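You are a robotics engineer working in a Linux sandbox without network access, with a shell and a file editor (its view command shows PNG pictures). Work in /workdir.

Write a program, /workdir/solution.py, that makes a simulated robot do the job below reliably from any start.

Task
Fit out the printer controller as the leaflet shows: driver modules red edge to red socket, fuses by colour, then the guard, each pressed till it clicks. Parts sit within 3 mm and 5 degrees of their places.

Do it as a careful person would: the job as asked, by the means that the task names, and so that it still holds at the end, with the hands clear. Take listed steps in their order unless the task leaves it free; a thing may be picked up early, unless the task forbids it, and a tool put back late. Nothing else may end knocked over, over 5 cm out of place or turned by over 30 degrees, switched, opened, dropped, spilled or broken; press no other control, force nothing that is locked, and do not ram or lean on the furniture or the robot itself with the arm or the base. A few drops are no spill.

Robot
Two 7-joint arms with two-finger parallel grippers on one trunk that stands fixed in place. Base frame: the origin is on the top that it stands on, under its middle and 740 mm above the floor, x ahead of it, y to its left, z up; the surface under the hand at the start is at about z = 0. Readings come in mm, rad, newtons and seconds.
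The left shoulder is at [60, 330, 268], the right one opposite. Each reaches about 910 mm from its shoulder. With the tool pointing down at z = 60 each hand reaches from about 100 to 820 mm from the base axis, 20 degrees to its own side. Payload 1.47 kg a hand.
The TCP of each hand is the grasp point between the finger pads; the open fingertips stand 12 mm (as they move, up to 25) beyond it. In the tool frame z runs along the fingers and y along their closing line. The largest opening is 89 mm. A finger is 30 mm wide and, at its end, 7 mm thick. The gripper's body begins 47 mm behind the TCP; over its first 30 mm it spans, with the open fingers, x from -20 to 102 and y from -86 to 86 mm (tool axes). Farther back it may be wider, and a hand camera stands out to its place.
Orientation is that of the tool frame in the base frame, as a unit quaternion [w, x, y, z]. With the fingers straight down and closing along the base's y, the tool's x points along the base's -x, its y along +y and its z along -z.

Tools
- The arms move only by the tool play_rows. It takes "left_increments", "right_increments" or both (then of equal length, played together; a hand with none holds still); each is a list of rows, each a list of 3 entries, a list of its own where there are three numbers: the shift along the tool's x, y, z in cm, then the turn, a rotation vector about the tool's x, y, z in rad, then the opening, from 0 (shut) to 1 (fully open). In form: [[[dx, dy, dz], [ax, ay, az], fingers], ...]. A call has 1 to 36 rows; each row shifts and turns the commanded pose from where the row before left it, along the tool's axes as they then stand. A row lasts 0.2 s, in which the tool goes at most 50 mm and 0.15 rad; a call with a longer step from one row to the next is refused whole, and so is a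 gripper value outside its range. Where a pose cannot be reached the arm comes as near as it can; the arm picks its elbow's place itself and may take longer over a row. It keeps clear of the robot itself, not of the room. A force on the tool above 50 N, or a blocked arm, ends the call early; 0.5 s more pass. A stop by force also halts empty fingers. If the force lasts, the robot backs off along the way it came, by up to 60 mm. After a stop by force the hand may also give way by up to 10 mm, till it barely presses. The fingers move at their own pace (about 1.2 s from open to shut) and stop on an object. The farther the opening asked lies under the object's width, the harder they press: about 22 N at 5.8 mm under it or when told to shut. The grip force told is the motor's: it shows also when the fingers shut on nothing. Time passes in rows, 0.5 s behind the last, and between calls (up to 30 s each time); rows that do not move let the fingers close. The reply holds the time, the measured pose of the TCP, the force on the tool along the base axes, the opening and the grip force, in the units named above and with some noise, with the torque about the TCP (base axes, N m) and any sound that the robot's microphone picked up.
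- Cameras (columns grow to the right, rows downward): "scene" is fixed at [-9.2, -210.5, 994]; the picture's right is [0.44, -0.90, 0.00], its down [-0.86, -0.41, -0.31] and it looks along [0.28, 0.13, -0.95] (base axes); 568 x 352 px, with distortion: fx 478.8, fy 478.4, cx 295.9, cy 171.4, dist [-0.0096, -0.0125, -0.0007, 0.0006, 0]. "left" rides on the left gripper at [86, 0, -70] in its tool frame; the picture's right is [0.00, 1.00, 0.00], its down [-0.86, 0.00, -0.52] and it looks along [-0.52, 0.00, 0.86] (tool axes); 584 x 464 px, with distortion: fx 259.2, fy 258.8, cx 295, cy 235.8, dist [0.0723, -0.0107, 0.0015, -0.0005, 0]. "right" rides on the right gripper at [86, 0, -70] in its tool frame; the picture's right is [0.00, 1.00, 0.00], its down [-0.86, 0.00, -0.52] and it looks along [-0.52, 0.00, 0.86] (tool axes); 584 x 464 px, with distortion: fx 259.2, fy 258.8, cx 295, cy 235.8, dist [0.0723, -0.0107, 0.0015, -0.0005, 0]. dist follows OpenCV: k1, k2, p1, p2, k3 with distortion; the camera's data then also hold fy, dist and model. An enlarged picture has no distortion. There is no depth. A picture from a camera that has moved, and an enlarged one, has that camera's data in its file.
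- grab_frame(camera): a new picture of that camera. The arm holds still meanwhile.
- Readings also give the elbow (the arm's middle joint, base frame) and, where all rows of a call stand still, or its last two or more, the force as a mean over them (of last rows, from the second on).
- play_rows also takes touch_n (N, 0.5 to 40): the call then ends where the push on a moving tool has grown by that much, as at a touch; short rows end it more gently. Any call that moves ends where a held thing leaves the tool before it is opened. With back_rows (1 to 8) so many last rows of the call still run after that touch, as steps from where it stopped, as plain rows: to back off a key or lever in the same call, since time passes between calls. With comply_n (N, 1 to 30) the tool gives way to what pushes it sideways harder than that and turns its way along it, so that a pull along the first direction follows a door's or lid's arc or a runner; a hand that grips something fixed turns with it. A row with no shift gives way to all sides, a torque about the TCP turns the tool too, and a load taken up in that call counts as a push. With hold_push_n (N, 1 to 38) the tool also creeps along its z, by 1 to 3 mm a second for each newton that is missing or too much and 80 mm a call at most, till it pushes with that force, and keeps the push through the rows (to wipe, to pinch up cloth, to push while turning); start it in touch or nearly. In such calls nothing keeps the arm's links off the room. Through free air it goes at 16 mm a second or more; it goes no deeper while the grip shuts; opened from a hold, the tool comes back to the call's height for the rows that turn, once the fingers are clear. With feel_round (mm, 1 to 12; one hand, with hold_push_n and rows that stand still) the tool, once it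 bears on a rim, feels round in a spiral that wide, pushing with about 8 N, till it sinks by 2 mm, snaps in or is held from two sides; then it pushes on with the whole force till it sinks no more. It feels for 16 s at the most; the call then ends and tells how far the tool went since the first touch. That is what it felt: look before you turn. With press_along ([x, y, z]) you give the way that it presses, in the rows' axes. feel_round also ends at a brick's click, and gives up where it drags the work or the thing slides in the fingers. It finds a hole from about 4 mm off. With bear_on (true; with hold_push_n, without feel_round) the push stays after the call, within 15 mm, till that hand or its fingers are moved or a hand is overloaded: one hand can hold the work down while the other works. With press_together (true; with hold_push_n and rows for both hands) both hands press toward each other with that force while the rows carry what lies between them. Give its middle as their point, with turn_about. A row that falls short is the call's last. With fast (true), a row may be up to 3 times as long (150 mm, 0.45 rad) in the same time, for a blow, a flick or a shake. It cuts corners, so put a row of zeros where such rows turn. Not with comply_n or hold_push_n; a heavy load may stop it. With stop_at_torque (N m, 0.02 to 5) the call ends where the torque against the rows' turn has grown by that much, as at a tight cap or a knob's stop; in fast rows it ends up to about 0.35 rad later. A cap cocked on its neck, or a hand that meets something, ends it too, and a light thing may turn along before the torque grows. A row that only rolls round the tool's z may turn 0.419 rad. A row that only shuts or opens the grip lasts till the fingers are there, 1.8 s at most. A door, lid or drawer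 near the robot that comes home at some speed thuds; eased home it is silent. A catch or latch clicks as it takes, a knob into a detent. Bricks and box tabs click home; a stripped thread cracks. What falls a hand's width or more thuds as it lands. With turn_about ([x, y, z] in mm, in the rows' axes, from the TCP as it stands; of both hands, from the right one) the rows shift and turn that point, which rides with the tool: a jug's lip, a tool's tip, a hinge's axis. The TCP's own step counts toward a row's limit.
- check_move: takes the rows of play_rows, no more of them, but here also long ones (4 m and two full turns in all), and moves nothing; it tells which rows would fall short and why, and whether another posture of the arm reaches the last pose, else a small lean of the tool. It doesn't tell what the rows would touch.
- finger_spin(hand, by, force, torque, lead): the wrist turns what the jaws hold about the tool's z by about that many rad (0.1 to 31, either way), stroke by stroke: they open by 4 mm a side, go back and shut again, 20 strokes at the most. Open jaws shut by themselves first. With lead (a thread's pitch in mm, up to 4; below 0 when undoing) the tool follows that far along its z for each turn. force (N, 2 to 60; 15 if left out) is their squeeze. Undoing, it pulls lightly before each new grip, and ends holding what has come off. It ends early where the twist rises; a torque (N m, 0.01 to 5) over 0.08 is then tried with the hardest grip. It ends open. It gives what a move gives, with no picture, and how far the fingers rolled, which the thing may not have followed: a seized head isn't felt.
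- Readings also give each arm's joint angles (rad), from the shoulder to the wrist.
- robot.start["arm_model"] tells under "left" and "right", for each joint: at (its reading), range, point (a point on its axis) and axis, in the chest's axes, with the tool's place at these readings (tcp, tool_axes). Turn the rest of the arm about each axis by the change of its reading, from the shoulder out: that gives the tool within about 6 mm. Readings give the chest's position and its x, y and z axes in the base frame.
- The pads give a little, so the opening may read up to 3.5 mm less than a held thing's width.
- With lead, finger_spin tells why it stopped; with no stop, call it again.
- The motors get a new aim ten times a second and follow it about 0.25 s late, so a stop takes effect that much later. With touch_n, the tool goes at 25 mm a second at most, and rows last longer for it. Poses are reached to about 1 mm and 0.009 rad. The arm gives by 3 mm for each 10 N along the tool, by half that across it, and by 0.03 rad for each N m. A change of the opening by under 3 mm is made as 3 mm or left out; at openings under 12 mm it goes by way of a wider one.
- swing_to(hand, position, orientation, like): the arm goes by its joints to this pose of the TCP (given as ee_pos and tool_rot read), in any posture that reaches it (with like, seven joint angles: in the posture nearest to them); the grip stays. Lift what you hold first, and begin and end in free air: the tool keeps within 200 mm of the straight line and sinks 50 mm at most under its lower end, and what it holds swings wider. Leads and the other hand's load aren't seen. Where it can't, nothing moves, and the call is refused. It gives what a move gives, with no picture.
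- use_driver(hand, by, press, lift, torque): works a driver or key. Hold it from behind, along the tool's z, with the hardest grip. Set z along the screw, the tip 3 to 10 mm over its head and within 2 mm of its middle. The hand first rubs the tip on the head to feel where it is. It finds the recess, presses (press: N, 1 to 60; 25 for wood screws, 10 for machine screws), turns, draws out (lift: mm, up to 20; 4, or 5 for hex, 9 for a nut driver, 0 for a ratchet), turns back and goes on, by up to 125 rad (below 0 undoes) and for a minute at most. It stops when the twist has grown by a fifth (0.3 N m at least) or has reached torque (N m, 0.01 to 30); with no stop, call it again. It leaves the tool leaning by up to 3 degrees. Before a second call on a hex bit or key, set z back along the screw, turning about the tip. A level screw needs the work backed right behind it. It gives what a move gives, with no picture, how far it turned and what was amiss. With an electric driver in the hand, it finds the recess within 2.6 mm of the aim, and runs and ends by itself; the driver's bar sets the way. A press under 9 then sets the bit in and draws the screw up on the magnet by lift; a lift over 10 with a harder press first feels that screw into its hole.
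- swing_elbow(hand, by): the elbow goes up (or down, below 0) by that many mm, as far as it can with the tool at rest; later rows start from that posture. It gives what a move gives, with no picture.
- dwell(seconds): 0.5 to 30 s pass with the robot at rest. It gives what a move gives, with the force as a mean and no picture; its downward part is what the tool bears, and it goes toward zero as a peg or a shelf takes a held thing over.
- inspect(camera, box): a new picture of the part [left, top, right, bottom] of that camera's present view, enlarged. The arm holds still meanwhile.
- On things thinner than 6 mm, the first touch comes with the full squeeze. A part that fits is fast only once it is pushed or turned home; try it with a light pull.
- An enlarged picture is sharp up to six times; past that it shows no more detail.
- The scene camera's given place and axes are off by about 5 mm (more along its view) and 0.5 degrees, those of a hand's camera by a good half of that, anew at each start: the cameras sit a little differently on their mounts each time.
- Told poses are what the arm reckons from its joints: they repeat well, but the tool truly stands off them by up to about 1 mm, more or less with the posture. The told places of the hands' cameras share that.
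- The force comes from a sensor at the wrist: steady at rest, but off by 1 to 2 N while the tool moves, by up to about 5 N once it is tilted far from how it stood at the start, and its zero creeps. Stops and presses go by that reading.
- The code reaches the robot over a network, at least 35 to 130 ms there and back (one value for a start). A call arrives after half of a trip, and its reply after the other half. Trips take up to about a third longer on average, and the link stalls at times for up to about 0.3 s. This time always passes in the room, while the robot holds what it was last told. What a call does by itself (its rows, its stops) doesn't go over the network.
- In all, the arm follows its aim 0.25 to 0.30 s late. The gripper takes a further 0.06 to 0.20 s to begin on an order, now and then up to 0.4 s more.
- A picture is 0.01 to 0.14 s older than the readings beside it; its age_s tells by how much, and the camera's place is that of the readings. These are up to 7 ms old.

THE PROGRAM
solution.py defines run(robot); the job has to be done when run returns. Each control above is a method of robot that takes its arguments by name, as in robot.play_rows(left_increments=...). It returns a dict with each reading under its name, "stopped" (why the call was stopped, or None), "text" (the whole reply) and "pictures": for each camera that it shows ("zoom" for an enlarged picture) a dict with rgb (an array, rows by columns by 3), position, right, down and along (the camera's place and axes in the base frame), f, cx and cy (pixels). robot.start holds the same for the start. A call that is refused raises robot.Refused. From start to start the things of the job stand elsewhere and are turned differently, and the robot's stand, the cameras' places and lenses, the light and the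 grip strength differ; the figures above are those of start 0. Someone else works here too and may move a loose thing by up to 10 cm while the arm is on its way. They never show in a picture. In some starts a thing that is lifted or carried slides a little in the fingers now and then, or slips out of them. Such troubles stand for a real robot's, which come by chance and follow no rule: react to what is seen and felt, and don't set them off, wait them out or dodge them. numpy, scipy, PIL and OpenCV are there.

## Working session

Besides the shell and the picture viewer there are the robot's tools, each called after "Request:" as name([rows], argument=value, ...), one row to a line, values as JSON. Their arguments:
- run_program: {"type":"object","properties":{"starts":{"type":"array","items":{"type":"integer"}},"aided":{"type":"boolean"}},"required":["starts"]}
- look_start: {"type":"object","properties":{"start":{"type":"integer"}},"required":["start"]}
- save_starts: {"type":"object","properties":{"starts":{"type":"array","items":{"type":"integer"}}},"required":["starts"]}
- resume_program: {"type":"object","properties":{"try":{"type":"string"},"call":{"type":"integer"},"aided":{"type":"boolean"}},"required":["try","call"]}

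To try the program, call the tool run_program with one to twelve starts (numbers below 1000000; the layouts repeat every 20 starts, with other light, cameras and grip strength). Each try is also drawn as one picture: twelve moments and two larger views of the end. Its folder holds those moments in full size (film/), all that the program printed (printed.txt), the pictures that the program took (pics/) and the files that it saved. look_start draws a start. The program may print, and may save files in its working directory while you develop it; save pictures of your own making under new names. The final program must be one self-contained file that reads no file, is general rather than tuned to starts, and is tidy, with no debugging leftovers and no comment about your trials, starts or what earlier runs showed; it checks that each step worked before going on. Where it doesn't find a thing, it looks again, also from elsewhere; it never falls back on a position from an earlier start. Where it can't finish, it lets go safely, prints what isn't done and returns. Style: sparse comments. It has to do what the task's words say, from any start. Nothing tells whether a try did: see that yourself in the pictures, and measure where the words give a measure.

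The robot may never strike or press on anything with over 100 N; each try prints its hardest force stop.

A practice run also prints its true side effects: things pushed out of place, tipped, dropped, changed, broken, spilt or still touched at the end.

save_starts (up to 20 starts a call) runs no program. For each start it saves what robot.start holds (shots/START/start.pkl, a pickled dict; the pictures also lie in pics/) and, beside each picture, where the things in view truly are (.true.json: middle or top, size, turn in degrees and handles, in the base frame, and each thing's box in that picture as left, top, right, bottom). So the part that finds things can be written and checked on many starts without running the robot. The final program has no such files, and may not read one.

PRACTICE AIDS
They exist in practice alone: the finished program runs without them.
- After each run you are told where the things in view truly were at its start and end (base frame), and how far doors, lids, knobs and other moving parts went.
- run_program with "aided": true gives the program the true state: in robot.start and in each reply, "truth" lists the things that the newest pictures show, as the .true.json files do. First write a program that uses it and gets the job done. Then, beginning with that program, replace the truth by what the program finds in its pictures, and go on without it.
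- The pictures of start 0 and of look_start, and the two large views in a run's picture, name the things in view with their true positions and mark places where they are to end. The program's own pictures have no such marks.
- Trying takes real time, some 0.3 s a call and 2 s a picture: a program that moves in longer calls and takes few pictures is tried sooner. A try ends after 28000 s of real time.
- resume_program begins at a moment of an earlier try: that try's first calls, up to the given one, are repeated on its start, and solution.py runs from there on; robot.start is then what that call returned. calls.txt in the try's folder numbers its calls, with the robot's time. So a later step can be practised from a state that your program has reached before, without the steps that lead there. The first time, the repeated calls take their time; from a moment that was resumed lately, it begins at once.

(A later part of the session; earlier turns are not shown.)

```bash
cd /workdir; cat dev/p3_vis.py
```

```text
# ---------------------------------------------------------------- vision

def ramp(value, low, high):
    return np.clip((value - low) / (high - low), 0, 1)


def colours(rgb):
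    """How much each pixel looks like each colour, from 0 to 1. The table counts as neutral grey."""
    r, g, b = cv2.split(cv2.GaussianBlur(rgb, (0, 0), 1.0))

    def over(p, q):
        return (p - q) / (p + q + 10)

    warm, yellow = over(r, g), over(g, b)
    low, high = np.minimum(np.minimum(r, g), b), np.maximum(np.maximum(r, g), b)
    return {"blue": ramp(over(b, r), 0.1, 0.22) * ramp(over(b, g), 0.04, 0.12),
            "gold": ramp(yellow, 0.3, 0.42) * ramp(warm, 0.35, 0.27) * ramp(warm, -0.03, 0.04),
            "red": ramp(warm, 0.18, 0.3) * ramp(yellow - 0.15 * warm, 0.16, 0.06),
            "green": ramp(over(g, np.maximum(r, b)), 0.06, 0.16),
            "orange": ramp(warm, 0.24, 0.32) * ramp(yellow, 0.08, 0.18),
            "wood": ramp(over(r, b), 0.12, 0.2) * ramp(yellow, 0.42, 0.34) * ramp(warm, 0.28, 0.22),
            "plain": ramp(over(high, low), 0.27, 0.17),
            "paper": ramp(over(r, b), 0.025, 0.05) * ramp(over(high, low), 0.18, 0.13) * ramp(low, 45, 65),
            "light": high / np.median(high)}


def balance(view):
    """Gains that make the table, the largest plain surface, neutral."""
    plain = view.rgb[(view.colour["plain"] > 0.9) & (view.colour["light"] > 0.6)]
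    return 1 / np.median(plain / (plain.mean(1, keepdims=True) + 0.01), 0)


class View:
    """An enlarged picture, its camera's pose, and the shapes that stand in the way of sight."""

    def __init__(self, picture, camera, gains, screens):
        self.pose, self.f, self.middle = camera, picture["f"], np.array([picture["cx"], picture["cy"]])
        self.rgb = (picture["rgb"] * gains).astype(np.float32)
        self.size = np.array(self.rgb.shape[1::-1])
        self.soft = cv2.GaussianBlur(np.sqrt(self.rgb / 255), (0, 0), 0.8)
        self.colour = colours(self.rgb)
        self.screens, self.maps, self.depth, self.slack = list(screens), None, None, 0

    @property
    def eye(self):
        return self.pose[:3, 3]

    def past(self, shapes, slack=0):
        """The same view with more in the way, and with colours counted up to `slack` mm off."""
        view = copy.copy(self)
        view.screens, view.maps, view.slack = self.screens + list(shapes), None, slack
        return view

    def project(self, points):
        q = (points - self.eye) @ self.pose[:3, :3]
        return q[..., :2] / np.maximum(q[..., 2:], 1) * self.f + self.middle

    def ray(self, pixels):
        flat = (np.asarray(pixels, float) - self.middle) / self.f
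        return unit(np.concatenate([flat, np.ones_like(flat[..., :1])], -1) @ self.pose[:3, :3].T)

    def inside(self, pixels, margin=0):
        return ((pixels >= margin) & (pixels <= self.size - 1 - margin)).all(-1)

    def clear(self, points):
        ways = unit(self.eye - points)
        return first_hit(points, ways, self.screens) > norm(points - self.eye, axis=1)

    def uncovered(self, shapes, depth=np.inf):
        """1 for each pixel in which none of the shapes lies nearer than `depth`, else 0."""
        rows, columns = np.arange(2, self.size[1], 4), np.arange(2, self.size[0], 4)
        rays = self.ray(grid(rows, columns)[:, ::-1])
        free = first_hit(np.tile(self.eye, (len(rays), 1)), rays, shapes) >= depth
        return cv2.resize(free.reshape(len(rows), -1).astype(np.float32), tuple(self.size))

    def paint_maps(self, depth):
        """Per paint, the evidence of each pixel; none where something nearer than `depth` hides it."""
        if self.maps is None:
            c, scale, self.depth = self.colour, self.f / depth, depth
            dark = ramp(c["light"], 0.75, 0.5)
            maps = {k: 2 * c[k] - 1 for k in ("blue", "gold", "red", "orange", "wood", "paper")}
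            maps.update({"not " + k: -3 * c[k] for k in ("green", "wood", "paper")})
            maps["green"] = c["green"] - 0.2
            maps["black"] = c["plain"] * (0.3 + 1.2 * dark) - 0.8
            maps["grey"] = c["plain"] * (1.1 - 0.3 * dark) - 0.8
            maps["pins"] = np.minimum(1, 3.5 * cv2.GaussianBlur(c["gold"], (0, 0), 0.8 * scale)) - 0.5
            free, reach = self.uncovered(self.screens, depth), np.ones([2 * round(self.slack * scale) + 1] * 2)
            stack = [cv2.dilate(cv2.GaussianBlur(maps[k], (0, 0), max(0.7, 0.3 * scale)), reach) * free
                     for k in PAINTS]
            self.maps = np.pad(np.stack(stack), ((0, 1), (1, 1), (1, 1)))
        return self.maps

    def contrast(self):
        """How much each pixel stands out from plain surroundings."""
        around = cv2.medianBlur(self.rgb.clip(0, 255).astype(np.uint8), 61).astype(np.float32)
        return colours(around)["plain"] * ramp(np.abs(self.rgb - around).max(2) / (around.max(2) + 10), 0.25, 0.45)

    def blobs(self, colours, known, ground):
        """Areas and places of the patches that the known shapes do not explain: of these colours, or of any."""
        free = self.uncovered(known)
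        masks, least, gap = ([self.colour[name] for name in colours], 8, 3) if colours else ([self.contrast()], 180, 7)
        for mask in masks:
            mask = cv2.morphologyEx((mask * free > 0.5).astype(np.uint8), cv2.MORPH_CLOSE, np.ones((gap, gap)))
            _, _, stats, middles = cv2.connectedComponentsWithStats(mask)
            rays = self.ray(middles[1:])
            runs = first_hit(np.tile(self.eye, (len(rays), 1)), rays, ground) - 10
            areas = stats[1:, cv2.CC_STAT_AREA] * (runs / self.f) ** 2
            yield from (blob for blob in zip(areas, self.eye + rays * runs[:, None]) if least < blob[0] < 2500)


def spots(views, colours, near, known):
    """For each colour that all the views see round `near`, the point where they see most of it."""
    steps, frees, found = grid(*[np.arange(-18, 19, 2)] * 3), [view.uncovered(known) for view in views], {}
    for colour in colours:
        votes = np.exp(-(steps ** 2).sum(1) / 900)
        for view, free in zip(views, frees):
            blurred = cv2.GaussianBlur(view.colour[colour] * free, (0, 0), 3.5 * view.f / norm(near - view.eye))
            votes = votes * cv2.remap(blurred, view.project(near + steps)[None].astype(np.float32), None, 1)[0]
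        if votes.max() > 0.04 ** len(views):
            found[colour] = near + steps[votes.argmax()]
    return found


def paint_score(model, poses, views):
    total = np.zeros(len(poses))
    for view in views:
        local = (inv(view.pose) @ poses).astype(np.float32)
        centres = local[:, :3, :3] @ model.centre + local[:, :3, 3]
        maps = view.paint_maps(np.median(norm(centres, axis=1)))
        area = np.ones(len(poses)) if len(model.marks) else (view.depth / norm(centres, axis=1)) ** 2
        ways = np.einsum("nji,nj->ni", local[:, :3, :3], unit(centres))
        for k in range(0, len(poses), 500):
            part, seen = local[k:k + 500], model.seen_from(ways[k:k + 500])
            q = seen[..., :3] @ part[:, :3, :3].transpose(0, 2, 1) + part[:, None, :3, 3]
            at = np.clip(q[..., :2] / np.maximum(q[..., 2:], 1) * view.f + view.middle + 1.5, 0, view.size + 1)
            at = at.astype(int)
            total[k:k + 500] += area[k:k + 500] * maps[seen[..., 3].astype(int), at[..., 1], at[..., 0]].sum(1)
    return total * model.grain


def climb(model, T, views, spread, rounds=7, count=120):
    """The pose near T whose paints agree best with the pictures. Rows of `spread` are search steps."""
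    for k in range(rounds):
        steps = rng.normal(size=(count, len(spread))) @ spread * 0.72 ** k
        steps[0] = 0
        scores = paint_score(model, nudge(T, steps, model.centre), views)
        T = nudge(T, steps[np.argsort(-scores)[:count // 12]].mean(0), model.centre)
    return T, paint_score(model, T[None], views)[0]


def edge_matches(model, T, view, reach):
    """Model edge points, the picture's edges within `reach` mm of them, and how many were sought."""
    points, along = model.contour(apply(inv(T), view.eye), reach)
    world = apply(T, points)
    scale = view.f / norm(apply(T, model.centre) - view.eye)
    span = max(2, round(reach * scale))
    at = view.project(world)
    way = view.project(world + along @ T[:3, :3].T) - at
    ok = view.inside(at, span + 3) & (norm(way, axis=1) > 0.3 * scale) & view.clear(world)
    points, at, way = points[ok], at[ok], unit(way[ok])
    normal = way[:, ::-1] * (-1, 1)
    if not len(at):
        return points, at, normal, 0
    steps = np.arange(-span - 2, span + 3)
    profile = 0
    for slide in (-0.25 * scale, 0, 0.25 * scale):
        where = (at[:, None] + steps[:, None] * normal[:, None] + slide * way[:, None]).astype(np.float32)
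        profile = profile + cv2.remap(view.soft, where, None, cv2.INTER_LINEAR) / 3
    slope = norm(profile[:, 2:] - profile[:, :-2], axis=2) / 2
    peak = (slope[:, 1:-1] >= slope[:, 2:]) & (slope[:, 1:-1] > slope[:, :-2])
    best = (np.minimum(slope[:, 1:-1], 0.05) * peak * np.exp(-1.5 * (steps[2:-2] / span) ** 2)).argmax(1)
    rows = np.arange(len(best))
    before, top, after = (slope[rows, best + k] for k in range(3))
    offset = steps[2:-2][best] + 0.5 * (before - after) / np.minimum(before - 2 * top + after, -1e-6)
    ok = (top > 0.012) & peak[rows, best]
    return points[ok], (at + offset[:, None] * normal)[ok], normal[ok], len(at)


def fit_edges(model, T, views, reaches=(1.2, 0.8, 0.6, 0.4, 0.3), free=np.eye(6), firmness=1e-3):
    """T refined on the pictures' edges, and the share of the model's edges that they bear out."""
    start = T
    for reach in reaches:
        matches = [edge_matches(model, T, view, reach) for view in views]
        for _ in range(3):
            rows, misses, pixel = [], [], []
            for view, (points, at, normal, _) in zip(views, matches):
                world = apply(T, points)
                across = unit(np.cross(view.ray(at), view.ray(at + normal[:, ::-1] * (1, -1))))
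                rows.append(np.c_[across, np.cross(world - apply(T, model.centre), across)] @ free.T)
                misses.append(((view.eye - world) * across).sum(1))
                pixel.append(norm(world - view.eye, axis=1) / view.f)
            rows, misses, pixel = map(np.concatenate, (rows, misses, pixel))
            weights = 1 / (1 + (3 * misses / reach) ** 2) ** 2
            drift = np.r_[apply(T, model.centre) - apply(start, model.centre),
                          turn_vector(T[:3, :3] @ start[:3, :3].T)]
            prior = free * (firmness * np.array([1, 1, 1, 100, 100, 100]))
            step = np.linalg.solve((rows.T * weights) @ rows + prior @ free.T,
                                   (rows.T * weights) @ misses - prior @ drift)
            T = nudge(T, step @ free, model.centre)
    sought = sum(match[3] for match in matches)
    return T, (np.abs(misses) < 0.06 + 0.7 * pixel).sum() / max(sought, 60)


def search_steps(model, T, view, size):
    depth = unit(apply(T, model.centre) - view.eye)
    return np.vstack([np.diag([1.3, 1.3, 1.3, 0.12, 0.12, 0.12]), [*(5 * depth), 0, 0, 0]]) * size


def settle(model, T, views, size=1.0):
    """A part's pose near T and its share of edges."""
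    T = climb(model, T, views, search_steps(model, T, views[0], size))[0]
    T = fit_edges(model, T, views, np.geomspace(model.span / 50, 0.5, model.span // 15))[0]
    return T, np.mean([fit_edges(model, T, [view], (0.5, 0.3), firmness=5)[1] for view in views])


def way_round(model, T, views):
    """T or T after half a turn, whichever the paints bear out, and its paint score."""
    both = np.stack([T, T @ HALF_TURN])
    scores = paint_score(model, both, views)
    return both[scores.argmax()], scores.max() / len(views)


def distinct(poses, scores, count, gap):
    """The best poses that lie more than that many mm or degrees apart."""
    chosen = []
    for k in np.argsort(-scores)[:400]:
        if len(chosen) < count and all(max(apart(poses[k], other)) > gap for other in chosen):
            chosen.append(poses[k])
    return chosen


def find_part(model, near, views):
    """The pose, share of edges and paint score of a part in any attitude whose colour is seen at `near`."""
    across, pull = 0.01 * EYE, 0.01 * model.attitudes @ model.centre
    for view in views:
        way = unit(near - view.eye)
        seen = model.seen_from(way @ model.attitudes)
        own = seen[..., 3:] == PAINTS.index(model.colour)
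        middles = ((seen[..., :3] * own).sum(1) + model.centre) / (own.sum(1) + 1)
        flat = EYE - np.outer(way, way)
        across, pull = across + flat, pull + np.einsum("nij,nj->ni", model.attitudes, middles) @ flat
    poses = pose(model.attitudes, near - pull @ inv(across))
    chosen = distinct(poses, paint_score(model, poses, [view.past([], 0.8) for view in views]), 12, 28)
    rough = [climb(model, T, views, search_steps(model, T, views[0], 1.2), 5, 96) for T in chosen]
    rough.sort(key=lambda found: -found[1])
    finds = []
    for k in range(8):
        if k < 5 or 0.4 < max(finds, key=merit)[1] < 0.8:
            T, share = settle(model, rough[k % len(rough)][0] if k < 5 else max(finds, key=merit)[0], views, 0.6)
            T, score = way_round(model, T, views)
            finds.append((T, share, score))
    return max(finds, key=merit)


def merit(found):
    return found[1] * max(found[2], 0) ** 0.5


def refit(model, T, views, spread, enough=0.85, tries=8, **options):
    """fit_edges from T and, while that falls short, from poses round it."""
    best = T, -1
    for k in range(tries):
        start = nudge(T, rng.normal(size=len(spread)) @ spread * min(k, 1), model.centre)
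        best = max(best, fit_edges(model, start, views, **options), key=lambda fit: fit[1])
        if best[1] >= enough:
            break
    return best


def track(model, T, views, slides):
    """A part's pose near T and its share of edges. It may have moved by some of the steps in `slides`."""
    best = fit_edges(model, T, views, firmness=5)
    for size in (0.3, 0.6, 1, 2):
        if best[1] < 0.78:
            found = fit_edges(model, climb(model, T, views, slides * size, 5, 72)[0], views, firmness=5)
            best = found if found[1] > best[1] + 0.07 else best
    if best[1] >= 0.78:
        return best
    # A lean towards the camera hardly moves the colours. It shows only as a clearly better fit of the edges.
    leans = nudge(T, grid((-0.75, 0, 0.75), np.linspace(-1.8, 1.8, 5)) @ slides[[0, -1]], model.centre)
    found = max((fit_edges(model, lean, views, firmness=5) for lean in leans), key=lambda fit: fit[1])
    return found if found[1] > max(best[1] + 0.11, 0.75) else best


LEVEL, UPRIGHT = np.eye(6)[[0, 1, 5]], np.eye(6)[[0, 1, 2, 5]]


def locate(model, views):
    """Where a big thing lies on the table: its pose, its share of edges and its paint score."""
    turns = turn(np.outer(rad(np.arange(0, 360, 9)), Z))
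    poses = pose(turns[:, None], grid(np.arange(120, 620, 14), np.arange(-480, 360, 14), [0])).reshape(-1, 4, 4)
    poses = poses @ LYING[model]
    rough = distinct(poses, paint_score(model, poses, [view.past([], 7) for view in views]), 10, 30)
    spread = LEVEL * (1, 1, 0, 0, 0, 0.01)
    near = [view.past([], 2.5) for view in views]
    rough = [climb(model, climb(model, T, near, 8 * spread)[0], views, 2 * spread, 4) for T in rough]
    rough.sort(key=lambda found: -found[1])
    fits = [(*refit(model, T, views, 1.5 * spread, 0.7, reaches=(5, 3, 2, 1.5, 1), free=LEVEL), score)
            for T, score in rough[:4]]
    return max(fits, key=merit)
```

```bash
cd /workdir; cat dev/p4_arm.py dev/p5_task.py
```

```text
# ---------------------------------------------------------------- arms

DOWN = np.diag([-1.0, 1, -1])
LENS, SIGHT = np.array([86.0, 0, -70]), unit(np.array([-0.518, 0, 0.8555]))
MOUNT = pose(np.c_[Y, np.cross(SIGHT, Y), SIGHT], LENS)
WIDEST = 88.9
# Joint angles: elbow up and wrist straight; the right arm with its shoulder turned out of the left hand's way.
HOME, ASIDE = (0, -0.6, 0, 2.1, 0, 1.7, 0), (0.9, -1.16, -0.96, 1.87, -0.95, 1.97, -0.96)


def fingertip(width):
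    """How far the fingertips stand beyond the TCP."""
    return (55 ** 2 - (width / 2 - 9) ** 2) ** 0.5 - 29.5


def finger_boxes(width, opening):
    """The room that the fingers take up between two openings."""
    tip = fingertip(width)
    return np.array([box for side in (-1, 1) for box in (
        [0, side * ((width + opening) / 4 + 3.5), tip - 19, 15, (opening - width) / 4 + 3.5, 19],
        [0, side * (opening / 2 + 11), tip - 27, 9, 4.5, 20])])


def hand_boxes(width, opening):
    return np.vstack([finger_boxes(width, opening), [0, 0, -41, 24, opening / 2 + 46, 37],
                      [62, 0, -76, 42, 30, 17], [0, 0, -165, 52, 58, 88]])


def sight_boxes(width):
    """What the hand's own camera sees of the hand."""
    return np.vstack([finger_boxes(width, width)] + [[0, side * (width / 2 + 27), -44, 19, 19, 34] for side in (-1, 1)])


class Arm:
    def __init__(self, robot, side):
        self.robot, self.side, self.sign = robot, side, 1 if side == "left" else -1
        self.shoulder = np.array([60, 330 * self.sign, 268])
        self.mount, self.gains, self.opening, self.clicks, self.middle = MOUNT, None, WIDEST, 0, 0.0
        self.read(robot.start)
        self.aim = self.pose

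    def read(self, reply):
        self.stopped = reply.get("stopped")
        value = {key[len(self.side) + 1:]: reply[key] for key in reply if key.startswith(self.side + "_")}
        self.pose = pose(Rotation.from_quat(np.roll(value["tool_rot"], -1)).as_matrix(), value["ee_pos"])
        self.width, self.force, self.joints = value["width"], np.array(value["wrist_force"]), value["joint angles"]
        self.clicks += "snap" in str(reply.get("heard"))

    @property
    def gripping(self):
        return self.width > self.opening + 1.5

    @property
    def twisted(self):
        return self.pose[2, 2] < -0.95 and (self.joints[5] < 0.15 or max(np.abs(self.joints)[[2, 4]]) > 1.4)

    def heading(self, points):
        out = points - self.shoulder
        return np.arctan2(out[..., 1], out[..., 0])

    def posture(self, tools):
        """The tool's lean as a rotation vector, and its twist: 0 with the camera away from the shoulder."""
        lean = align(-Z, tools[..., :3, 2])
        side = np.einsum("...ji,...j->...i", lean, tools[..., :3, 0])
        twist = np.arctan2(side[..., 1], side[..., 0]) - self.heading(tools[..., :3, 3])
        return turn_vector(lean), (twist + np.pi) % (2 * np.pi) - np.pi

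    def flips(self, tools):
        """Whether the tool leans so far away from the shoulder that the wrist would flip over."""
        out = (tools[:, :3, 3] - self.shoulder) * (1, 1, 0)
        along, across = np.sum(tools[:, :3, 2] * unit(out), 1), np.cross(tools[:, :3, 2], unit(out))[:, 2]
        return along - np.abs(across) > (norm(out, axis=1) - 300) / 400 + 0.1

    def tool(self, points, twist, lean=0 * Z):
        return pose(turn(lean) @ turn(np.multiply.outer(self.heading(points) + twist + np.pi, Z)) @ DOWN, points)

    def wrists(self, tools):
        """Where the wrist is: it stands out towards the shoulder."""
        back = tools[:, :3, 3] - 247 * tools[:, :3, 2]
        inward = unit((self.shoulder - back) * (1, 1, 0))
        return back + 76 * np.einsum("nij,nj->ni", align(-Z, tools[:, :3, 2]), inward)

    def cramped(self, tools):
        """From 0 to 1, how near the elbow comes to being fully folded."""
        return ramp(norm(self.wrists(tools) - self.shoulder, axis=1), 105, 75)

    def clearance(self, tools, boxes, obstacles, cap=3.0):
        """As clearance, with the wrist."""
        wrists = pose(tools[:, :3, :3], self.wrists(tools))
        return np.minimum(clearance(tools, boxes, obstacles, cap),
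                          clearance(wrists, np.array([[0, 0, 0, 48, 48, 48.0]]), obstacles, cap))

    def rows(self, goals, step, swing):
        rows, T = [], self.aim
        for goal in goals:
            way, spin = goal[:3, 3] - T[:3, 3], turn_vector(T[:3, :3].T @ goal[:3, :3])
            n = int(max(norm(way) / step, norm(spin) / swing)) + 1
            for k in range(n):
                R = T[:3, :3] @ turn(spin * k / n)
                rows.append([(way @ R / n / 10).tolist(), (spin / n).tolist(), self.opening / WIDEST])
            T = goal
        return rows

    def still(self, count):
        return [[[0, 0, 0], [0, 0, 0], self.opening / WIDEST]] * count

    def play(self, rows, **options):
        for k in range(0, len(rows), 36):
            self.read(self.robot.play_rows(**{self.side + "_increments": rows[k:k + 36]}, **options))
            if self.stopped:
                break
        return not self.stopped

    def move(self, *goals, step=40, swing=0.14, **options):
        """Plays rows through the goals. The aim follows the pose that the robot was told to hold."""
        start = self.aim
        self.play(self.rows(goals, step, swing) + self.still(2), **options)
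        self.aim = goals[-1]
        if self.stopped:
            way = unit(goals[-1][:3, 3] - start[:3, 3])
            self.aim = shift(way * (way @ (self.pose - self.aim)[:3, 3])) @ self.aim
        off, turned = apart(self.aim, self.pose)
        astray = (off > 1.8 or turned > 0.9) and (self.stopped or norm(self.force) < 6)
        if astray or "the measured one" in str(self.stopped):
            self.aim = self.pose
        return not self.stopped and off < 9

    def bear(self, force, rest):
        """Steps the aim till the tool pushes down that hard and nothing pushes it aside. `rest` is the free reading."""
        for _ in range(14):
            felt = self.force - rest
            if abs(felt[2] - force) < 0.6 + 0.05 * force and norm(felt[:2]) < 2 + 0.1 * force:
                break
            step = np.r_[np.clip(felt[:2] / 9, -0.6, 0.6), np.clip((felt[2] - force) / 2.8, -1.6, 3)]
            self.move(shift(step) @ self.aim, step=1)

    def feel_round(self):
        self.play(self.still(10), hold_push_n=20, feel_round=2.5, press_along=(-self.aim[2, :3]).tolist())
        self.aim = self.pose

    def jaws(self, opening):
        self.opening = float(np.clip(opening, 0, WIDEST))
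        return self.play(self.still(4))

    def tool_at(self, joints):
        model, T = self.robot.start["arm_model"][self.side], shift(self.robot.start["chest position"])
        for axis, point, change in zip(model["axis"], model["point"], joints - model["at"]):
            T = T @ shift(point) @ pose(turn(np.multiply(axis, change))) @ inv(shift(point))
        return T @ pose(np.transpose(model["tool_axes"]), model["tcp"])

    def swing(self, posture):
        """Goes into a posture by the joints, in short swings high above the table."""
        for joints in np.linspace(self.joints, posture, 6)[1:]:
            T = self.tool_at(joints)
            if T[2, 3] > 300:
                with contextlib.suppress(self.robot.Refused):
                    self.read(self.robot.swing_to(
                        hand=self.side, position=T[:3, 3].tolist(), like=joints.tolist(),
                        orientation=np.roll(Rotation.from_matrix(T[:3, :3]).as_quat(), 1).tolist()))
        self.aim = self.pose

    def reaches(self, *goals):
        reply = self.robot.check_move(**{self.side + "_increments": self.rows(goals, 400, 0.8)})
        return not reply.get(self.side + " hand would fall short")

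    def zoom(self, point, span):
        """An enlarged picture that spans about that many mm round the point."""
        eye = self.pose @ self.mount
        q = apply(inv(eye), point)
        size = np.array([584, 464])
        half = np.clip(span / 2 / q[2] * 259 / 232, 1 / 6, 0.84) * size / 2
        flat = q[:2] / q[2]
        middle = np.clip(flat * (1 + 0.07 * min(flat @ flat, 1.5)) * 259 + size / 2, half, size - half)
        box = np.r_[middle - half, middle + half].round().astype(int).tolist()
        picture = self.robot.inspect(camera=self.side, box=box)["pictures"]["zoom"]
        if self.gains is None:
            self.gains = balance(View(picture, eye, 1, []))
        return View(picture, eye, self.gains, [(self.pose, sight_boxes(self.width))])


def calibrate(tools, sightings):
    """The camera's mount and the controller's pose, from its poses as seen from several tool poses."""
    points = grid((-60, 60), (-30, 30), (0, 9))
    first = tools[0] @ MOUNT @ sightings[0]

    def unpack(x):
        return MOUNT @ pose(turn(x[3:6] / 100), x[:3]), nudge(first, x[6:] / (1, 1, 1, 100, 100, 100), 0 * Z)

    def misses(x):
        mount, T = unpack(x)
        gaps = [apply(at @ mount @ seen, points) - apply(T, points) for at, seen in zip(tools, sightings)]
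        return np.r_[np.ravel(gaps) / 0.5, x[:3] / 3, x[3:6] / 1.2, (T - LYING[CONTROLLER])[2] * (300, 300, 0, 3)]

    fit = least_squares(misses, np.zeros(12), loss="soft_l1")
    return *unpack(fit.x), np.sqrt(np.mean(fit.fun[:-10] ** 2)) / 2


# ---------------------------------------------------------------- grips

Grip = collections.namedtuple("Grip", "hold opening pose")


@functools.cache
def grips(model, index):
    """For one of the model's holds: poses of the part in the tool frame, and how poor each grip is."""
    hold = model.holds[index]
    tip, spins = fingertip(hold.size[hold.axis]), turn(np.outer(rad(np.arange(0, 360, 5)), Y))
    turns = np.concatenate([spins, HALF_TURN[:3, :3] @ spins]) @ align(EYE[hold.axis], Y)
    offsets = grid((-15, -12, -9, -5, 0, 5, 9, 12, 15), [0], tip - np.arange(-5, 11, 0.75))
    face = grid(*[[0] if k == hold.axis else np.linspace(-0.45, 0.45, 8) for k in range(3)]) * hold.size
    face = (face @ turns.transpose(0, 2, 1))[:, None] + offsets[:, None]
    patch = ramp(np.minimum(15 - np.abs(face[..., 0]), tip - face[..., 2]), 0, 2.2).mean(-1)
    poses = pose(turns[:, None], offsets - (turns @ hold.centre)[:, None])
    costs = hold.cost + 1.5 * (1 - patch) ** 2 + 0.002 * offsets[:, 0] ** 2 + 0.01 * (tip - offsets[:, 2])
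    return poses[patch > 0.18], costs[patch > 0.18]


def backed_off(tools, by):
    """The tool poses moved as nearly upwards as the plane of the pads allows."""
    closing = tools[..., :3, 1]
    return shift(unit(Z - closing * closing[..., 2:]) * by) @ tools


def centred(T, hold, middle):
    """A part's pose in the tool frame after the jaws have squared it and brought it to their middle."""
    axis = T[:3, hold.axis]
    T = nudge(T, np.r_[0, 0, 0, turn_vector(align(axis, Y * np.sign(axis[1])))], hold.centre)
    return shift(Y * (middle - apply(T, hold.centre)[1])) @ T


def levelled(T, hold):
    """A part's pose with a hold's axis made level, where it nearly is: the jaws will square it."""
    axis = T[:3, hold.axis]
    return nudge(T, np.r_[0, 0, 0, turn_vector(align(axis, axis * (1, 1, abs(axis[2]) > 0.14)))], hold.centre)


# ---------------------------------------------------------------- the job

class Trouble(Exception):
    """Something is not as planned or as last seen."""


STATIONS = {"left": [(270, 0, -120), (330, 250, 0), (330, -160, 0), (520, 230, 0), (400, 60, 90), (240, 180, -90)],
            "right": [(300, -190, 60), (260, -90, -30), (290, -400, 150), (330, -520, 0), (400, -380, -60)]}
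# Where parts are set down: in the middle, one that slips stays clear of the shoulder, the leaflet and the table's edge.
SPOTS = {"left": grid(np.arange(325, 506, 30), np.arange(210, 391, 30), [0]),
         "right": grid(np.arange(240, 421, 45), np.arange(-600, -350, 45), [0])}
PARKING = {"left": (260, 600, 340), "right": (230, -660, 340)}


class Scene:
    """What is known of the table, and how an arm moves over it and looks at it."""

    def __init__(self, robot):
        self.left, self.right = Arm(robot, "left"), Arm(robot, "right")
        self.arm, self.big, self.loose, self.fitted, self.held = self.right, {}, [], {}, None

    def things(self):
        return [*self.big.values(), *self.loose, *self.fitted.values()]

    def obstacles(self, without=None):
        return [TABLE] + [(t.pose, t.model.bulk) for t in self.things() if t is not without]

    def sights(self, views, thing=None):
        """The views with all other things in the way."""
        shapes = [t.shape for t in self.things() + [self.held] if t and t is not thing]
        return [view.past(shapes) for view in views]

    def missing(self):
        """The models of the parts for the arm at work that are not accounted for."""
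        models = collections.Counter(model for model, _ in STEPS if (model is GUARD) == (self.arm is self.right))
        return list(models - collections.Counter(thing.model for thing in self.things() + [self.held] if thing))

    def route(self, start, goal, load=None):
        """Tool poses that lead from over one pose to over another, above all that stands on the table."""
        arm, share = self.arm, np.linspace(0, 1, 25)
        (lean, twist), (last_lean, last_twist) = arm.posture(start), arm.posture(goal)
        if abs(twist) > rad(160):
            # Near half a turn, only the last joint tells which way round the wrist is wound.
            twist = twist % (2 * np.pi) - 2 * np.pi * (arm.sign * arm.joints[6] < 0)
        points = start[:3, 3] + np.outer(share, (goal - start)[:3, 3])
        # The way bends round the arm's own shoulder: what fell there would be out of reach.
        out = (points - arm.shoulder) * (1, 1, 0)
        radii = norm(out, axis=1)
        least = np.minimum(np.minimum(radii[0] + 400 * share, radii[-1] + 400 * share[::-1]), 220)
        line = arm.tool(points + unit(out) * np.maximum(least - radii, 0)[:, None],
                        twist + share * (last_twist - twist), lean + np.outer(share, last_lean - lean))
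        hand = hand_boxes(0, arm.opening + 10)
        load = load or self.held
        low = lowest(line, hand)
        if load:
            low = np.minimum(low, lowest(line @ load.local, load.model.bulk))
        floors = np.array([55, 95, 140, 200, 290] if LEAFLET in self.big else [290])
        ways = raised(line, np.maximum(floors[:, None] - low, 0))
        tools, obstacles = ways.reshape(-1, 4, 4), [thing.shape for thing in self.big.values()]
        gaps = arm.clearance(tools, hand, obstacles, 15)
        if load:
            gaps = np.minimum(gaps, clearance(tools @ load.local, load.model.bulk, obstacles, 15))
        levels = ((gaps < 14).reshape(len(floors), -1).T * np.arange(1, len(floors) + 1)).max(1)
        if levels.max() < len(floors):
            return list(ways[maximum_filter1d(levels, 7), np.arange(len(line))][::3])
        return None

    def go(self, *goals, **options):
        if not self.arm.move(*goals, **options):
            raise Trouble(f"the {self.arm.side} arm was stopped: {self.arm.stopped or 'out of reach'}")

    def untwist(self):
        """Brings a wrist that has flipped over back to its usual posture, high above the table."""
        arm = self.arm
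        if arm.twisted:
            high = shift((340, 280 * arm.sign, 400) - arm.aim[:3, 3]) @ arm.aim
            for way in ([raised(arm.aim, 400 - arm.aim[2, 3])], self.route(arm.aim, high)):
                if way and arm.reaches(*way):
                    self.go(*way)
                    return arm.swing(HOME)

    def travel(self, goal):
        """Goes to the goal, feeling its way where that lies low. False if there is no way there."""
        self.untwist()
        way = self.route(self.arm.aim, goal)
        if not way or not self.arm.reaches(*way, goal):
            return False
        self.go(*way, step=30 if self.held else 45)
        if apart(way[-1], goal)[0] > 0.5:
            self.go(goal, step=5, touch_n=5)
        return True

    def park(self):
        arm, spot = self.arm, np.array(PARKING[self.arm.side], float)
        if not self.held:
            arm.opening = WIDEST
        if not any(self.travel(arm.tool(spot, twist * arm.sign)) for twist in rad([-90, 0, 90])):
            raise Trouble(f"the {arm.side} arm cannot get out of the way")
        if arm is self.right:
            arm.swing(ASIDE)

    def use(self, arm):
        if arm is not self.arm:
            self.park()
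            self.arm = arm
            if arm is self.right:
                arm.swing(HOME)

    def glimpses(self, point, span, thing=None, distance=215):
        """Pictures of a point from one side after another."""
        arm, shapes = self.arm, [t.shape for t in self.things() if t is not thing]
        if not self.held:
            arm.opening = WIDEST
        inward, count = unit((SPOTS[arm.side].mean(0) - point) * (1, 1, 0)), 0
        for aside, twist in itertools.product((0, 70), rad([-95, 10, 110, -45, 60, -140, 145]) * arm.sign):
            goal = arm.tool(point + aside * inward, twist) @ shift(-LENS - SIGHT * distance)
            way = unit(apply(goal, LENS) - point)
            seen = first_hit((point + 10 * way)[None], way[None], shapes)[0] > distance
            room = arm.clearance(goal[None], hand_boxes(0, arm.opening), self.obstacles(), 10)[0] > 8
            if count < 7 and seen and room and norm(goal[:2, 3] - arm.shoulder[:2]) > 175 and self.travel(goal):
                count += 1
                yield arm.zoom(point, span)

    def overviews(self):
        """Wide pictures from one station after another, once the big things have been found in them."""
        arm, views = self.arm, []
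        unseen = [CONTROLLER, LEAFLET, BOARD] if arm is self.left else [CONTROLLER]
        for x, y, twist in STATIONS[arm.side]:
            if self.travel(arm.tool(np.array([x, y, 330.0]), rad(twist))):
                views += [arm.zoom((x, y + side * arm.sign, 0), 380) for side in (130, -150)]
                for model in list(unseen):
                    others = [thing.shape for thing in self.big.values() if thing.model not in unseen]
                    T, share, score = locate(model, [view.past(others) for view in views])
                    if share > 0.45 and score > 13:
                        known = self.big.setdefault(model, Thing(model, T))
                        if max(apart(known.pose, T)) > 2.5:
                            known.pose = T
                        unseen.remove(model)
                # The guard, lying on the controller, washes out its colours.
                if not unseen or arm is self.right and len(views) > 4:
                    yield views
        if unseen:
            raise Trouble(f"the {unseen[0].name} is not to be seen")

    def sight_controller(self, view):
        controller = self.big[CONTROLLER]
        views = self.sights([view], controller)
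        T = climb(CONTROLLER, controller.pose, views, UPRIGHT * (2, 2, 2, 0, 0, 0.015))[0]
        T = refit(CONTROLLER, T, views, UPRIGHT * (1, 1, 2, 0, 0, 0.01), 0.75, 4,
                  reaches=(4, 3, 2, 1.3, 0.8, 0.5), free=UPRIGHT)[0]
        return fit_edges(CONTROLLER, T, views, (1, 0.7, 0.5, 0.5, 0.5))

    def calibrate(self):
        """Finds how the hand's camera sits on its mount by looking at the controller from several sides."""
        next(self.overviews())
        arm, controller, tools, sightings = self.arm, self.big[CONTROLLER], [], []
        for view in self.glimpses(controller.centre, 170, controller):
            T, share = self.sight_controller(view)
            if share > 0.6:
                tools.append(arm.pose)
                sightings.append(inv(view.pose) @ T)
            if len(tools) >= 3:
                mount, T, scatter = calibrate(tools, sightings)
                if scatter < 0.15 * len(tools):
                    arm.mount, controller.pose = mount, T
                    return
        raise Trouble("the controller does not look the same from all sides")

    def coloured(self):
        """The known shapes whose colours could be taken for a part's."""
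        prints = {CONTROLLER: grown(CONTROLLER.solid[2:], 2), LEAFLET: np.array([[0, 165, -45, 216, 140, 51.0]])}
        return [(t.pose, prints.get(t.model, grown(t.model.solid, 2)))
                for t in self.things() + [self.held] if t and t.model is not BOARD]

    def patches(self, views, colours):
        """The places of the blobs in the pictures, the largest first."""
        ground = [TABLE, self.big[BOARD].shape, self.big[CONTROLLER].shape]
        known = self.coloured() + [(t.pose, grown(t.model.solid, 8)) for t in self.big.values() if not colours]
        blobs = [blob for view in views for blob in view.blobs(colours, known, ground)]
        return [point for _, point in sorted(blobs, key=lambda blob: -blob[0])]

    def examine(self, near):
        """Measures the part that lies near a point and adds it to the loose ones."""
        views, models = [], self.missing()
        for view in self.glimpses(near, 1.15 * max(model.span for model in models)):
            views += self.sights([view])
            if len(views) < 2:
                continue
            seen = spots(views, {model.colour for model in models}, near, self.coloured())
            finds = {model: find_part(model, seen[model.colour], views) for model in models if model.colour in seen}
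            if not finds and len(views) > 2:
                return False
            model = max(finds, key=lambda model: merit(finds[model]), default=None)
            if model and finds[model][1] > max(0.9 - 0.1 * len(views), 0.4):
                self.loose.append(Thing(model, finds[model][0]))
                return True
        return False

    def survey(self, model):
        """Forgets the loose parts and finds them anew, looking on till one of the model is among them."""
        self.loose, visited, close = [], [], []
        colours = ["orange"] if model is GUARD else ["blue", "gold", "red"]
        for wide in self.overviews():
            # A module on its head shows little colour from afar, so plain specks get a closer look.
            seen = self.patches(wide[-2:], colours)
            for point in self.patches(wide[-2:], []):
                if all(norm(point - other) > 25 for other in seen):
                    seen.append(point)
                    close.append(self.arm.zoom(point, 100))
            while self.missing() and len(visited) < 25:
                points = [point for point in self.patches(wide + close, colours)
                          if all(norm(point - other) > 9 for other in visited)]
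                if not points:
                    break
                visited.append(points[0])
                self.examine(points[0])
            if any(thing.model is model for thing in self.loose):
                return
```

```bash
cd /workdir; cat dev/x_common.py dev/x6.py dev/x7.py; ls runs/044_start121 | head -50; wc runs/044_start121/log.txt
```

```text
import pickle
_n=[0]
LOG=open('log.txt','w',buffering=1) if __import__('os').getcwd()!='/workdir/dev' else __import__('sys').stdout
def keep(name,obj):
    pickle.dump(obj,open(f'{_n[0]:03d}_{name}.pkl','wb')); _n[0]+=1
class Spy:
    def __init__(s,robot): s.r=robot; s.start=robot.start; s.Refused=robot.Refused; s.truth={}; s.last=robot.start; s.n=0; s.seen={}
    def __getattr__(s,k):
        def f(**a):
            r=getattr(s.r,k)(**a); s.n+=1
            if k in('inspect','grab_frame'):
                keep('zoom',dict(s.last,**r,camera=a['camera'])); s.truth=r.get('truth')
                for t in s.truth or []: s.seen[(t['name'],tuple(t['centre']))]=t
            elif k!='check_move':
                s.last=r; side='left' if 'left_increments' in a or a.get('hand')=='left' else 'right'
                o={x:y for x,y in a.items() if 'increments' not in x}
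                extra={k:v for k,v in r.items() if not k.startswith(('left','right','chest','truth','text','pictures','time','stopped','arm_model'))}
                print(f"[{s.n}] {side[0]} {len(a.get(side+'_increments',[]))} {o or ''} t={r['time']:.1f} p={r[side+'_ee_pos']} w={r[side+'_width']}/{r[side+'_grip_force']:.0f} F={r[side+'_wrist_force']} el={r[side+'_elbow'][2]:.0f} q={np.round(r[side+'_joint angles'],1).tolist()} {r['stopped'] or ''} {extra or ''}",file=LOG)
            else:
                bad=[v for x,v in r.items() if 'fall short' in x and v]
                if bad: print(f'[{s.n}] check: {str(bad)[:200]}',file=LOG)
            return r
        return f
def show(T): return f"{T[:3,3].round(2)} r{np.degrees(turn_vector(T[:3,:3])).round(2)}"
def state(j,name='state'):
    f=lambda ts:[(t.model.name,t.pose) for t in ts]
    pickle.dump(dict(big=f(j.big.values()),loose=f(j.loose),fitted=f(j.fitted.values()),mounts={a.side:(a.mount,a.gains) for a in (j.left,j.right)}),open(name+'.pkl','wb'))
NAMES={'blue module':'blue driver module','gold module':'gold driver module','red fuse':'red blade fuse','blue fuse':'blue blade fuse','orange guard':'board guard','controller':'printer controller','board':'module board','leaflet':'controller leaflet'}
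def compare(j,r):
    out=[]
    for t in j.things():
        c=apply(t.pose,corners(np.vstack([t.model.solid,t.model.glass]))).reshape(-1,3)
        l=corners(t.model.solid).reshape(-1,3); c=apply(t.pose,(l.min(0)+l.max(0))/2)
        if t.model is LEAFLET: c=apply(t.pose,[0,148.5,0])
        if t.model in (CONTROLLER,BOARD): c=t.centre
        cand=[x for x in r.seen.values() if x['name']==NAMES[t.model.name]]
        if not cand: out.append(f'{t.model.name} ?'); continue
        x=min(cand,key=lambda x:norm(c-x['centre']))
        out.append(f"{t.model.name} {(c-x['centre']).round().astype(int).tolist()} {angle(t.pose[:3,2],Z):.0f}/{x['tilt']}")
    print('; '.join(out), '| missing',[m.name for m in j.missing()])
np.set_printoptions(suppress=True)
_tr=[]
def trace(cls,name,fmt=lambda a,r:''):
    f=getattr(cls,name)
    def g(self,*a,**k):
        import time
        t=time.time(); print(f'> {name} z#{_n[0]}',file=LOG)
        try: r=f(self,*a,**k)
        except Trouble as e:
            if not hasattr(e,'told'): _tr.append(str(e))
            if len(_tr)>3 and len(set(_tr[-4:]))==1 and 'seen' in _tr[-1]: print('ABORT',e); raise SystemExit
            if not hasattr(e,'told'): e.told=1; print(f'!!! TROUBLE in {name}: {e} z#{_n[0]-1}',file=LOG); state(self,f'trouble{_n[0]}')
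            raise
        print(f'< {name} {time.time()-t:.0f}s {fmt(self,a,r)}',file=LOG); return r
    setattr(cls,name,g)
def spy_fn(name,fmt):
    f=globals()[name]
    def g(*a,**k):
        r=f(*a,**k); s=fmt(a,k,r)
        if s: print('   '+s+f' zoom#{_n[0]-1}',file=LOG)
        return r
    globals()[name]=g
_d=lambda a,f:f'{a[0].name} {f[1]:.2f} d={(apply(f[0],a[0].centre)-apply(a[1],a[0].centre)).round(2)} {apart(f[0],a[1])[1]:.1f}deg'
spy_fn('find_part',lambda a,k,f:f'find {a[0].name} {len(a[2])} {a[1].round()} {f[1]:.2f} {f[2]:.0f} tilt {angle(f[0][:3,2],Z):.0f}')
spy_fn('refit',lambda a,k,f:'refit '+_d(a,f) if k.get('firmness')==3 else '')
spy_fn('track',lambda a,k,f:'track '+_d(a,f))
spy_fn('locate',lambda a,k,f:f'locate {a[0].name} {f[1]:.2f} {f[2]:.0f} {f[0][:3,3].round()}')
def fplan(j,a,r):
    state(j,f'plan{_n[0]}')
    if not r: return 'NONE'
    part,g,aim=r; l,t=j.arm.posture(part.pose@inv(g.pose))
    return f'{part.model.name} at {part.centre.round()} tilt {angle(part.pose[:3,2],Z):.0f} -> {aim[0]} axis {g.hold.axis} w {g.hold.size[g.hold.axis]} open {g.opening} lean {np.degrees(norm(l)):.0f} twist {np.degrees(t):.0f} hold at {apply(g.pose,g.hold.centre).round(1)} phi {angle(g.pose[:3,2],-Z):.0f}'
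trace(Job,'plan',fplan)
for n in ('survey','pick','deliver','insert','stand_fuse','lay','calibrate','put_aside','secure','take','recover','use','drag'): trace(Job,n,lambda j,a,r:'')
trace(Job,'line_up',lambda j,a,r:f'miss {(r-j.held.pose)[:3,3].round(2)} {apart(r,j.held.pose)[1]:.1f}deg')
trace(Job,'check_held',lambda j,a,r:f'G {apply(j.held.local,j.course.grip.hold.centre).round(1)} turned {apart(j.held.local,j.course.grip.pose)[1]:.1f}')
trace(Job,'is_home',lambda j,a,r:f'{r} off {(j.fitted[a[0]].local[:3,3]-a[0]).round(2)} tilt {angle(j.fitted[a[0]].local[:3,2],Z):.1f}')
_h=Job.height_over
def _ho(j,p):
    r=_h(j,p); print(f'   height {r:.2f}',file=LOG); return r
Job.height_over=_ho
_run=run
def run(robot):
    import time
    r=Spy(robot); t0=time.time(); jobs=[]
    init=Job.__init__
    def keep_job(j,*a): init(j,*a); jobs.append(j)
    Job.__init__=keep_job
    _run(r); j=jobs[0]
    state(j)
    print(f'{time.time()-t0:.0f}s real, {r.last["time"]:.0f}s sim, {_n[0]} pictures')
000_zoom.pkl
001_zoom.pkl
002_zoom.pkl
003_zoom.pkl
004_zoom.pkl
005_zoom.pkl
006_zoom.pkl
007_zoom.pkl
008_zoom.pkl
009_zoom.pkl
010_zoom.pkl
011_zoom.pkl
012_zoom.pkl
013_zoom.pkl
014_zoom.pkl
015_zoom.pkl
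016_zoom.pkl
017_zoom.pkl
018_zoom.pkl
019_zoom.pkl
020_zoom.pkl
021_zoom.pkl
022_zoom.pkl
023_zoom.pkl
024_zoom.pkl
025_zoom.pkl
026_zoom.pkl
027_zoom.pkl
028_zoom.pkl
029_zoom.pkl
030_zoom.pkl
031_zoom.pkl
032_zoom.pkl
033_zoom.pkl
034_zoom.pkl
035_zoom.pkl
036_zoom.pkl
037_zoom.pkl
038_zoom.pkl
039_zoom.pkl
040_zoom.pkl
041_zoom.pkl
042_zoom.pkl
043_zoom.pkl
044_zoom.pkl
045_zoom.pkl
046_zoom.pkl
047_zoom.pkl
048_zoom.pkl
049_zoom.pkl
  1544  21961 134526 runs/044_start121/log.txt
```

```bash
cd /workdir; grep -n -E "TROUBLE|^< plan|thud|left the tool|^< is_home" runs/044_start121/log.txt | cut -c1-260
```

```text
51:< plan 6s blue module at [255.  34.  28.] tilt 1 -> seat axis 1 w 15.0 open 24.0 lean 1 twist -33 hold at [ 0.   0.  21.5] phi 0
113:< is_home 9s True off [ 0.05 -0.04 -0.57] tilt 0.4
119:< plan 2s blue module at [255.  94.  28.] tilt 1 -> seat axis 1 w 15.0 open 24.0 lean 1 twist -40 hold at [ 0.   0.  22.2] phi 0
189:< is_home 13s True off [-0.36 -0.03 -0.07] tilt 1.6
195:< plan 21s blue module at [220. -13.   7.] tilt 179 -> lay axis 0 w 15.3 open 24.3 lean 15 twist 107 hold at [ 0.   0.  21.5] phi 165
237:< plan 2s blue module at [412. 296.   9.] tilt 101 -> stand axis 0 w 15.3 open 24.3 lean 41 twist -117 hold at [-5.  0. 29.] phi 60
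277:< plan 2s blue module at [416. 299.  17.] tilt 2 -> seat axis 1 w 15.0 open 24.0 lean 2 twist 56 hold at [ 0.   0.  22.2] phi 0
339:< is_home 9s True off [ 0.08 -0.18 -0.53] tilt 1.0
348:< plan 4s gold module at [207.  60.  17.] tilt 97 -> stand axis 1 w 15.0 open 24.0 lean 57 twist 46 hold at [-9.   0.  27.5] phi 40
393:< plan 2s gold module at [414. 300.  17.] tilt 2 -> seat axis 1 w 15.0 open 24.0 lean 3 twist 55 hold at [ 0.   0.  22.2] phi 5
476:< is_home 8s True off [-0.12 -0.21 -0.25] tilt 1.5
482:< plan 2s NONE
499:< plan 1s NONE
548:< plan 3s NONE
581:< plan 4s red fuse at [338.  83.   3.] tilt 87 -> lay axis 2 w 19.0 open 28.0 lean 3 twist -141 hold at [ 5.   0.  23.7] phi 90
588:[480] l 4  t=874.2 p=[344.3, 85.4, 28.7] w=14.4/0 F=[-1.3, -0.2, 3.3] el=553 q=[0.5, 0.1, 0.2, 2.6, -0.0, 0.4, -2.4] stopped in row 4 (left hand): the held thing left the tool; the commanded pose is now the measured one 
589:!!! TROUBLE in pick: the fingers did not close squarely on the red fuse z#88
611:< plan 1s NONE
630:< plan 3s red fuse at [347. 122.   3.] tilt 87 -> lay axis 2 w 19.0 open 28.0 lean 3 twist -151 hold at [-5.   0.  23.7] phi 90
638:!!! TROUBLE in pick: the fingers did not close squarely on the red fuse z#98
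661:< plan 2s red fuse at [350. 131.   3.] tilt 87 -> lay axis 0 w 19.2 open 28.2 lean 53 twist -63 hold at [-12.    0.   25.2] phi 140
699:< plan 4s red fuse at [414. 294.   3.] tilt 85 -> lay axis 0 w 19.2 open 28.2 lean 1 twist 77 hold at [ 0.  0. 23.] phi 85
738:< plan 2s red fuse at [416. 336.   3.] tilt 87 -> stand axis 0 w 19.2 open 28.2 lean 62 twist -93 hold at [-12.    0.   25.2] phi 25
807:< plan 2s red fuse at [306.  58.  25.] tilt 0 -> seat axis 1 w 5.4 open 14.4 lean 0 twist -36 hold at [-5.   0.  16.6] phi 0
876:< is_home 9s True off [ 0.3  -0.22 -0.07] tilt 1.1
882:< plan 2s NONE
902:< plan 4s blue fuse at [322. 184.   3.] tilt 86 -> stand axis 0 w 19.2 open 28.2 lean 41 twist 34 hold at [ 9.  0. 26.] phi 45
910:[721] l 4  t=1292.6 p=[337.7, 185.7, 28.4] w=9.5/0 F=[0.5, 1.6, -0.6] el=519 q=[0.3, 0.4, -0.0, 2.2, 0.3, 1.2, 0.2] stopped in row 3 (left hand): the held thing left the tool; the commanded pose is now the measured one 
911:!!! TROUBLE in pick: the fingers did not close squarely on the blue fuse z#133
930:< plan 3s blue fuse at [310. 183.   3.] tilt 90 -> lay axis 0 w 19.2 open 28.2 lean 1 twist -8 hold at [ 5.  0. 23.] phi 90
967:< plan 2s blue fuse at [415. 307.   3.] tilt 87 -> stand axis 0 w 19.2 open 28.2 lean 57 twist -93 hold at [-12.    0.   24.5] phi 30
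995:!!! TROUBLE in lay: the blue fuse met something as it was set down z#146
1010:[791] l 19  t=1423.0 p=[391.5, 263.1, 104.0] w=8.4/0 F=[-1.3, 1.2, -0.4] el=565 q=[0.2, -0.1, -0.3, 2.6, 0.7, 0.9, -2.5] stopped in row 15 (left hand): the held thing left the tool; the commanded pose is now the measured one {'heard': 'thud'}
1011:!!! TROUBLE in deliver: the left arm was stopped: stopped in row 15 (left hand): the held thing left the tool; the commanded pose is now the measured one z#149
1031:< plan 4s blue fuse at [254. 386.   8.] tilt 180 -> lay axis 0 w 19.2 open 28.2 lean 5 twist -23 hold at [-9.   0.  23.7] phi 175
1069:< plan 2s blue fuse at [414. 298.   3.] tilt 84 -> stand axis 0 w 19.2 open 28.2 lean 39 twist -103 hold at [ 9.  0. 26.] phi 45
1081:!!! TROUBLE in check_held: the blue fuse does not lie in the fingers as it should z#164
1085:[852] l 19  t=1528.6 p=[320.1, 101.4, 257.8] w=8.7/0 F=[-0.2, 0.6, 0.1] el=558 q=[0.4, -0.4, 0.4, 2.3, -0.1, 1.3, -1.9] stopped in row 12 (left hand): the held thing left the tool; the commanded pose is now the measured one {'heard': 'thud'}
1086:!!! TROUBLE in recover: the left arm was stopped: stopped in row 12 (left hand): the held thing left the tool; the commanded pose is now the measured one z#164
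1103:< plan 2s NONE
1123:< plan 3s blue fuse at [354.  77.   3.] tilt 87 -> lay axis 2 w 19.0 open 28.0 lean 3 twist -137 hold at [-5.   0.  23.7] phi 90
1130:[889] l 4  t=1594.1 p=[350.9, 74.3, 29.5] w=8.0/0 F=[-0.8, 1.9, 1.7] el=550 q=[0.4, 0.1, 0.3, 2.5, -0.1, 0.5, -2.3] stopped in row 4 (left hand): the held thing left the tool; the commanded pose is now the measured one 
1131:!!! TROUBLE in pick: the fingers did not close squarely on the blue fuse z#172
1150:< plan 1s NONE
1192:< plan 1s NONE
1199:!!! TROUBLE in drag: the blue fuse is no longer where it was z#187
1226:< plan 2s NONE
1233:!!! TROUBLE in drag: the blue fuse is no longer where it was z#194
1260:< plan 1s NONE
1266:!!! TROUBLE in drag: the blue fuse is no longer where it was z#201
1285:< plan 1s NONE
1316:< plan 2s blue fuse at [355.  82.   2.] tilt 87 -> lay axis 2 w 19.0 open 28.0 lean 3 twist -134 hold at [ 0.   0.  24.5] phi 90
1324:[1073] l 4  t=1975.8 p=[355.7, 83.5, 28.7] w=8.0/0 F=[-1.1, 0.2, 2.1] el=551 q=[0.4, 0.1, 0.3, 2.6, -0.1, 0.4, -2.3] stopped in row 2 (left hand): the held thing left the tool; the commanded pose is now the measured one 
1325:!!! TROUBLE in pick: the fingers did not close squarely on the blue fuse z#215
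1344:< plan 2s blue fuse at [354.  91.   2.] tilt 87 -> lay axis 2 w 19.0 open 28.0 lean 3 twist -135 hold at [-5.   0.  23.7] phi 90
1362:[1103] l 28  t=2026.5 p=[410.1, 270.0, 95.2] w=9.5/0 F=[-0.4, 1.2, -0.2] el=565 q=[-0.1, -0.2, 0.3, 2.6, -0.0, 0.7, -0.3] stopped in row 23 (left hand): the held thing left the tool; the commanded pose is now the measured one {'heard': 'thud'}
1363:!!! TROUBLE in deliver: the left arm was stopped: stopped in row 23 (left hand): the held thing left the tool; the commanded pose is now the measured one z#222
1382:< plan 2s blue fuse at [327. 181.   4.] tilt 86 -> stand axis 0 w 19.2 open 28.2 lean 41 twist 87 hold at [ 9.  0. 26.] phi 45
1407:!!! TROUBLE in line_up: the left arm was stopped: stopped in row 7 (left hand): the force on the tool changed by as much as was asked; the commanded pose now lies on the row's line, as far along as the tool got z#230
1498:!!! TROUBLE in stand_fuse: the left arm was stopped: stopped in row 3 (left hand): the force on the tool changed by as much as was asked; the commanded pose now lies on the row's line, as far along as the tool got z#235
1522:!!! TROUBLE in line_up: the blue fuse has turned in the fingers z#239
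1538:[1222] l 27  t=2235.2 p=[270.5, 12.5, 363.8] w=9.1/0 F=[-1.1, 0.8, 0.3] el=487 q=[-0.6, 0.8, 2.2, 2.0, -0.7, 1.8, -1.1] stopped in row 4 (left hand): the held thing left the tool; the commanded pose is now the measured one {'heard': 'thud'}
1539:!!! TROUBLE in deliver: the left arm was stopped: stopped in row 4 (left hand): the held thing left the tool; the commanded pose is now the measured one z#242
```

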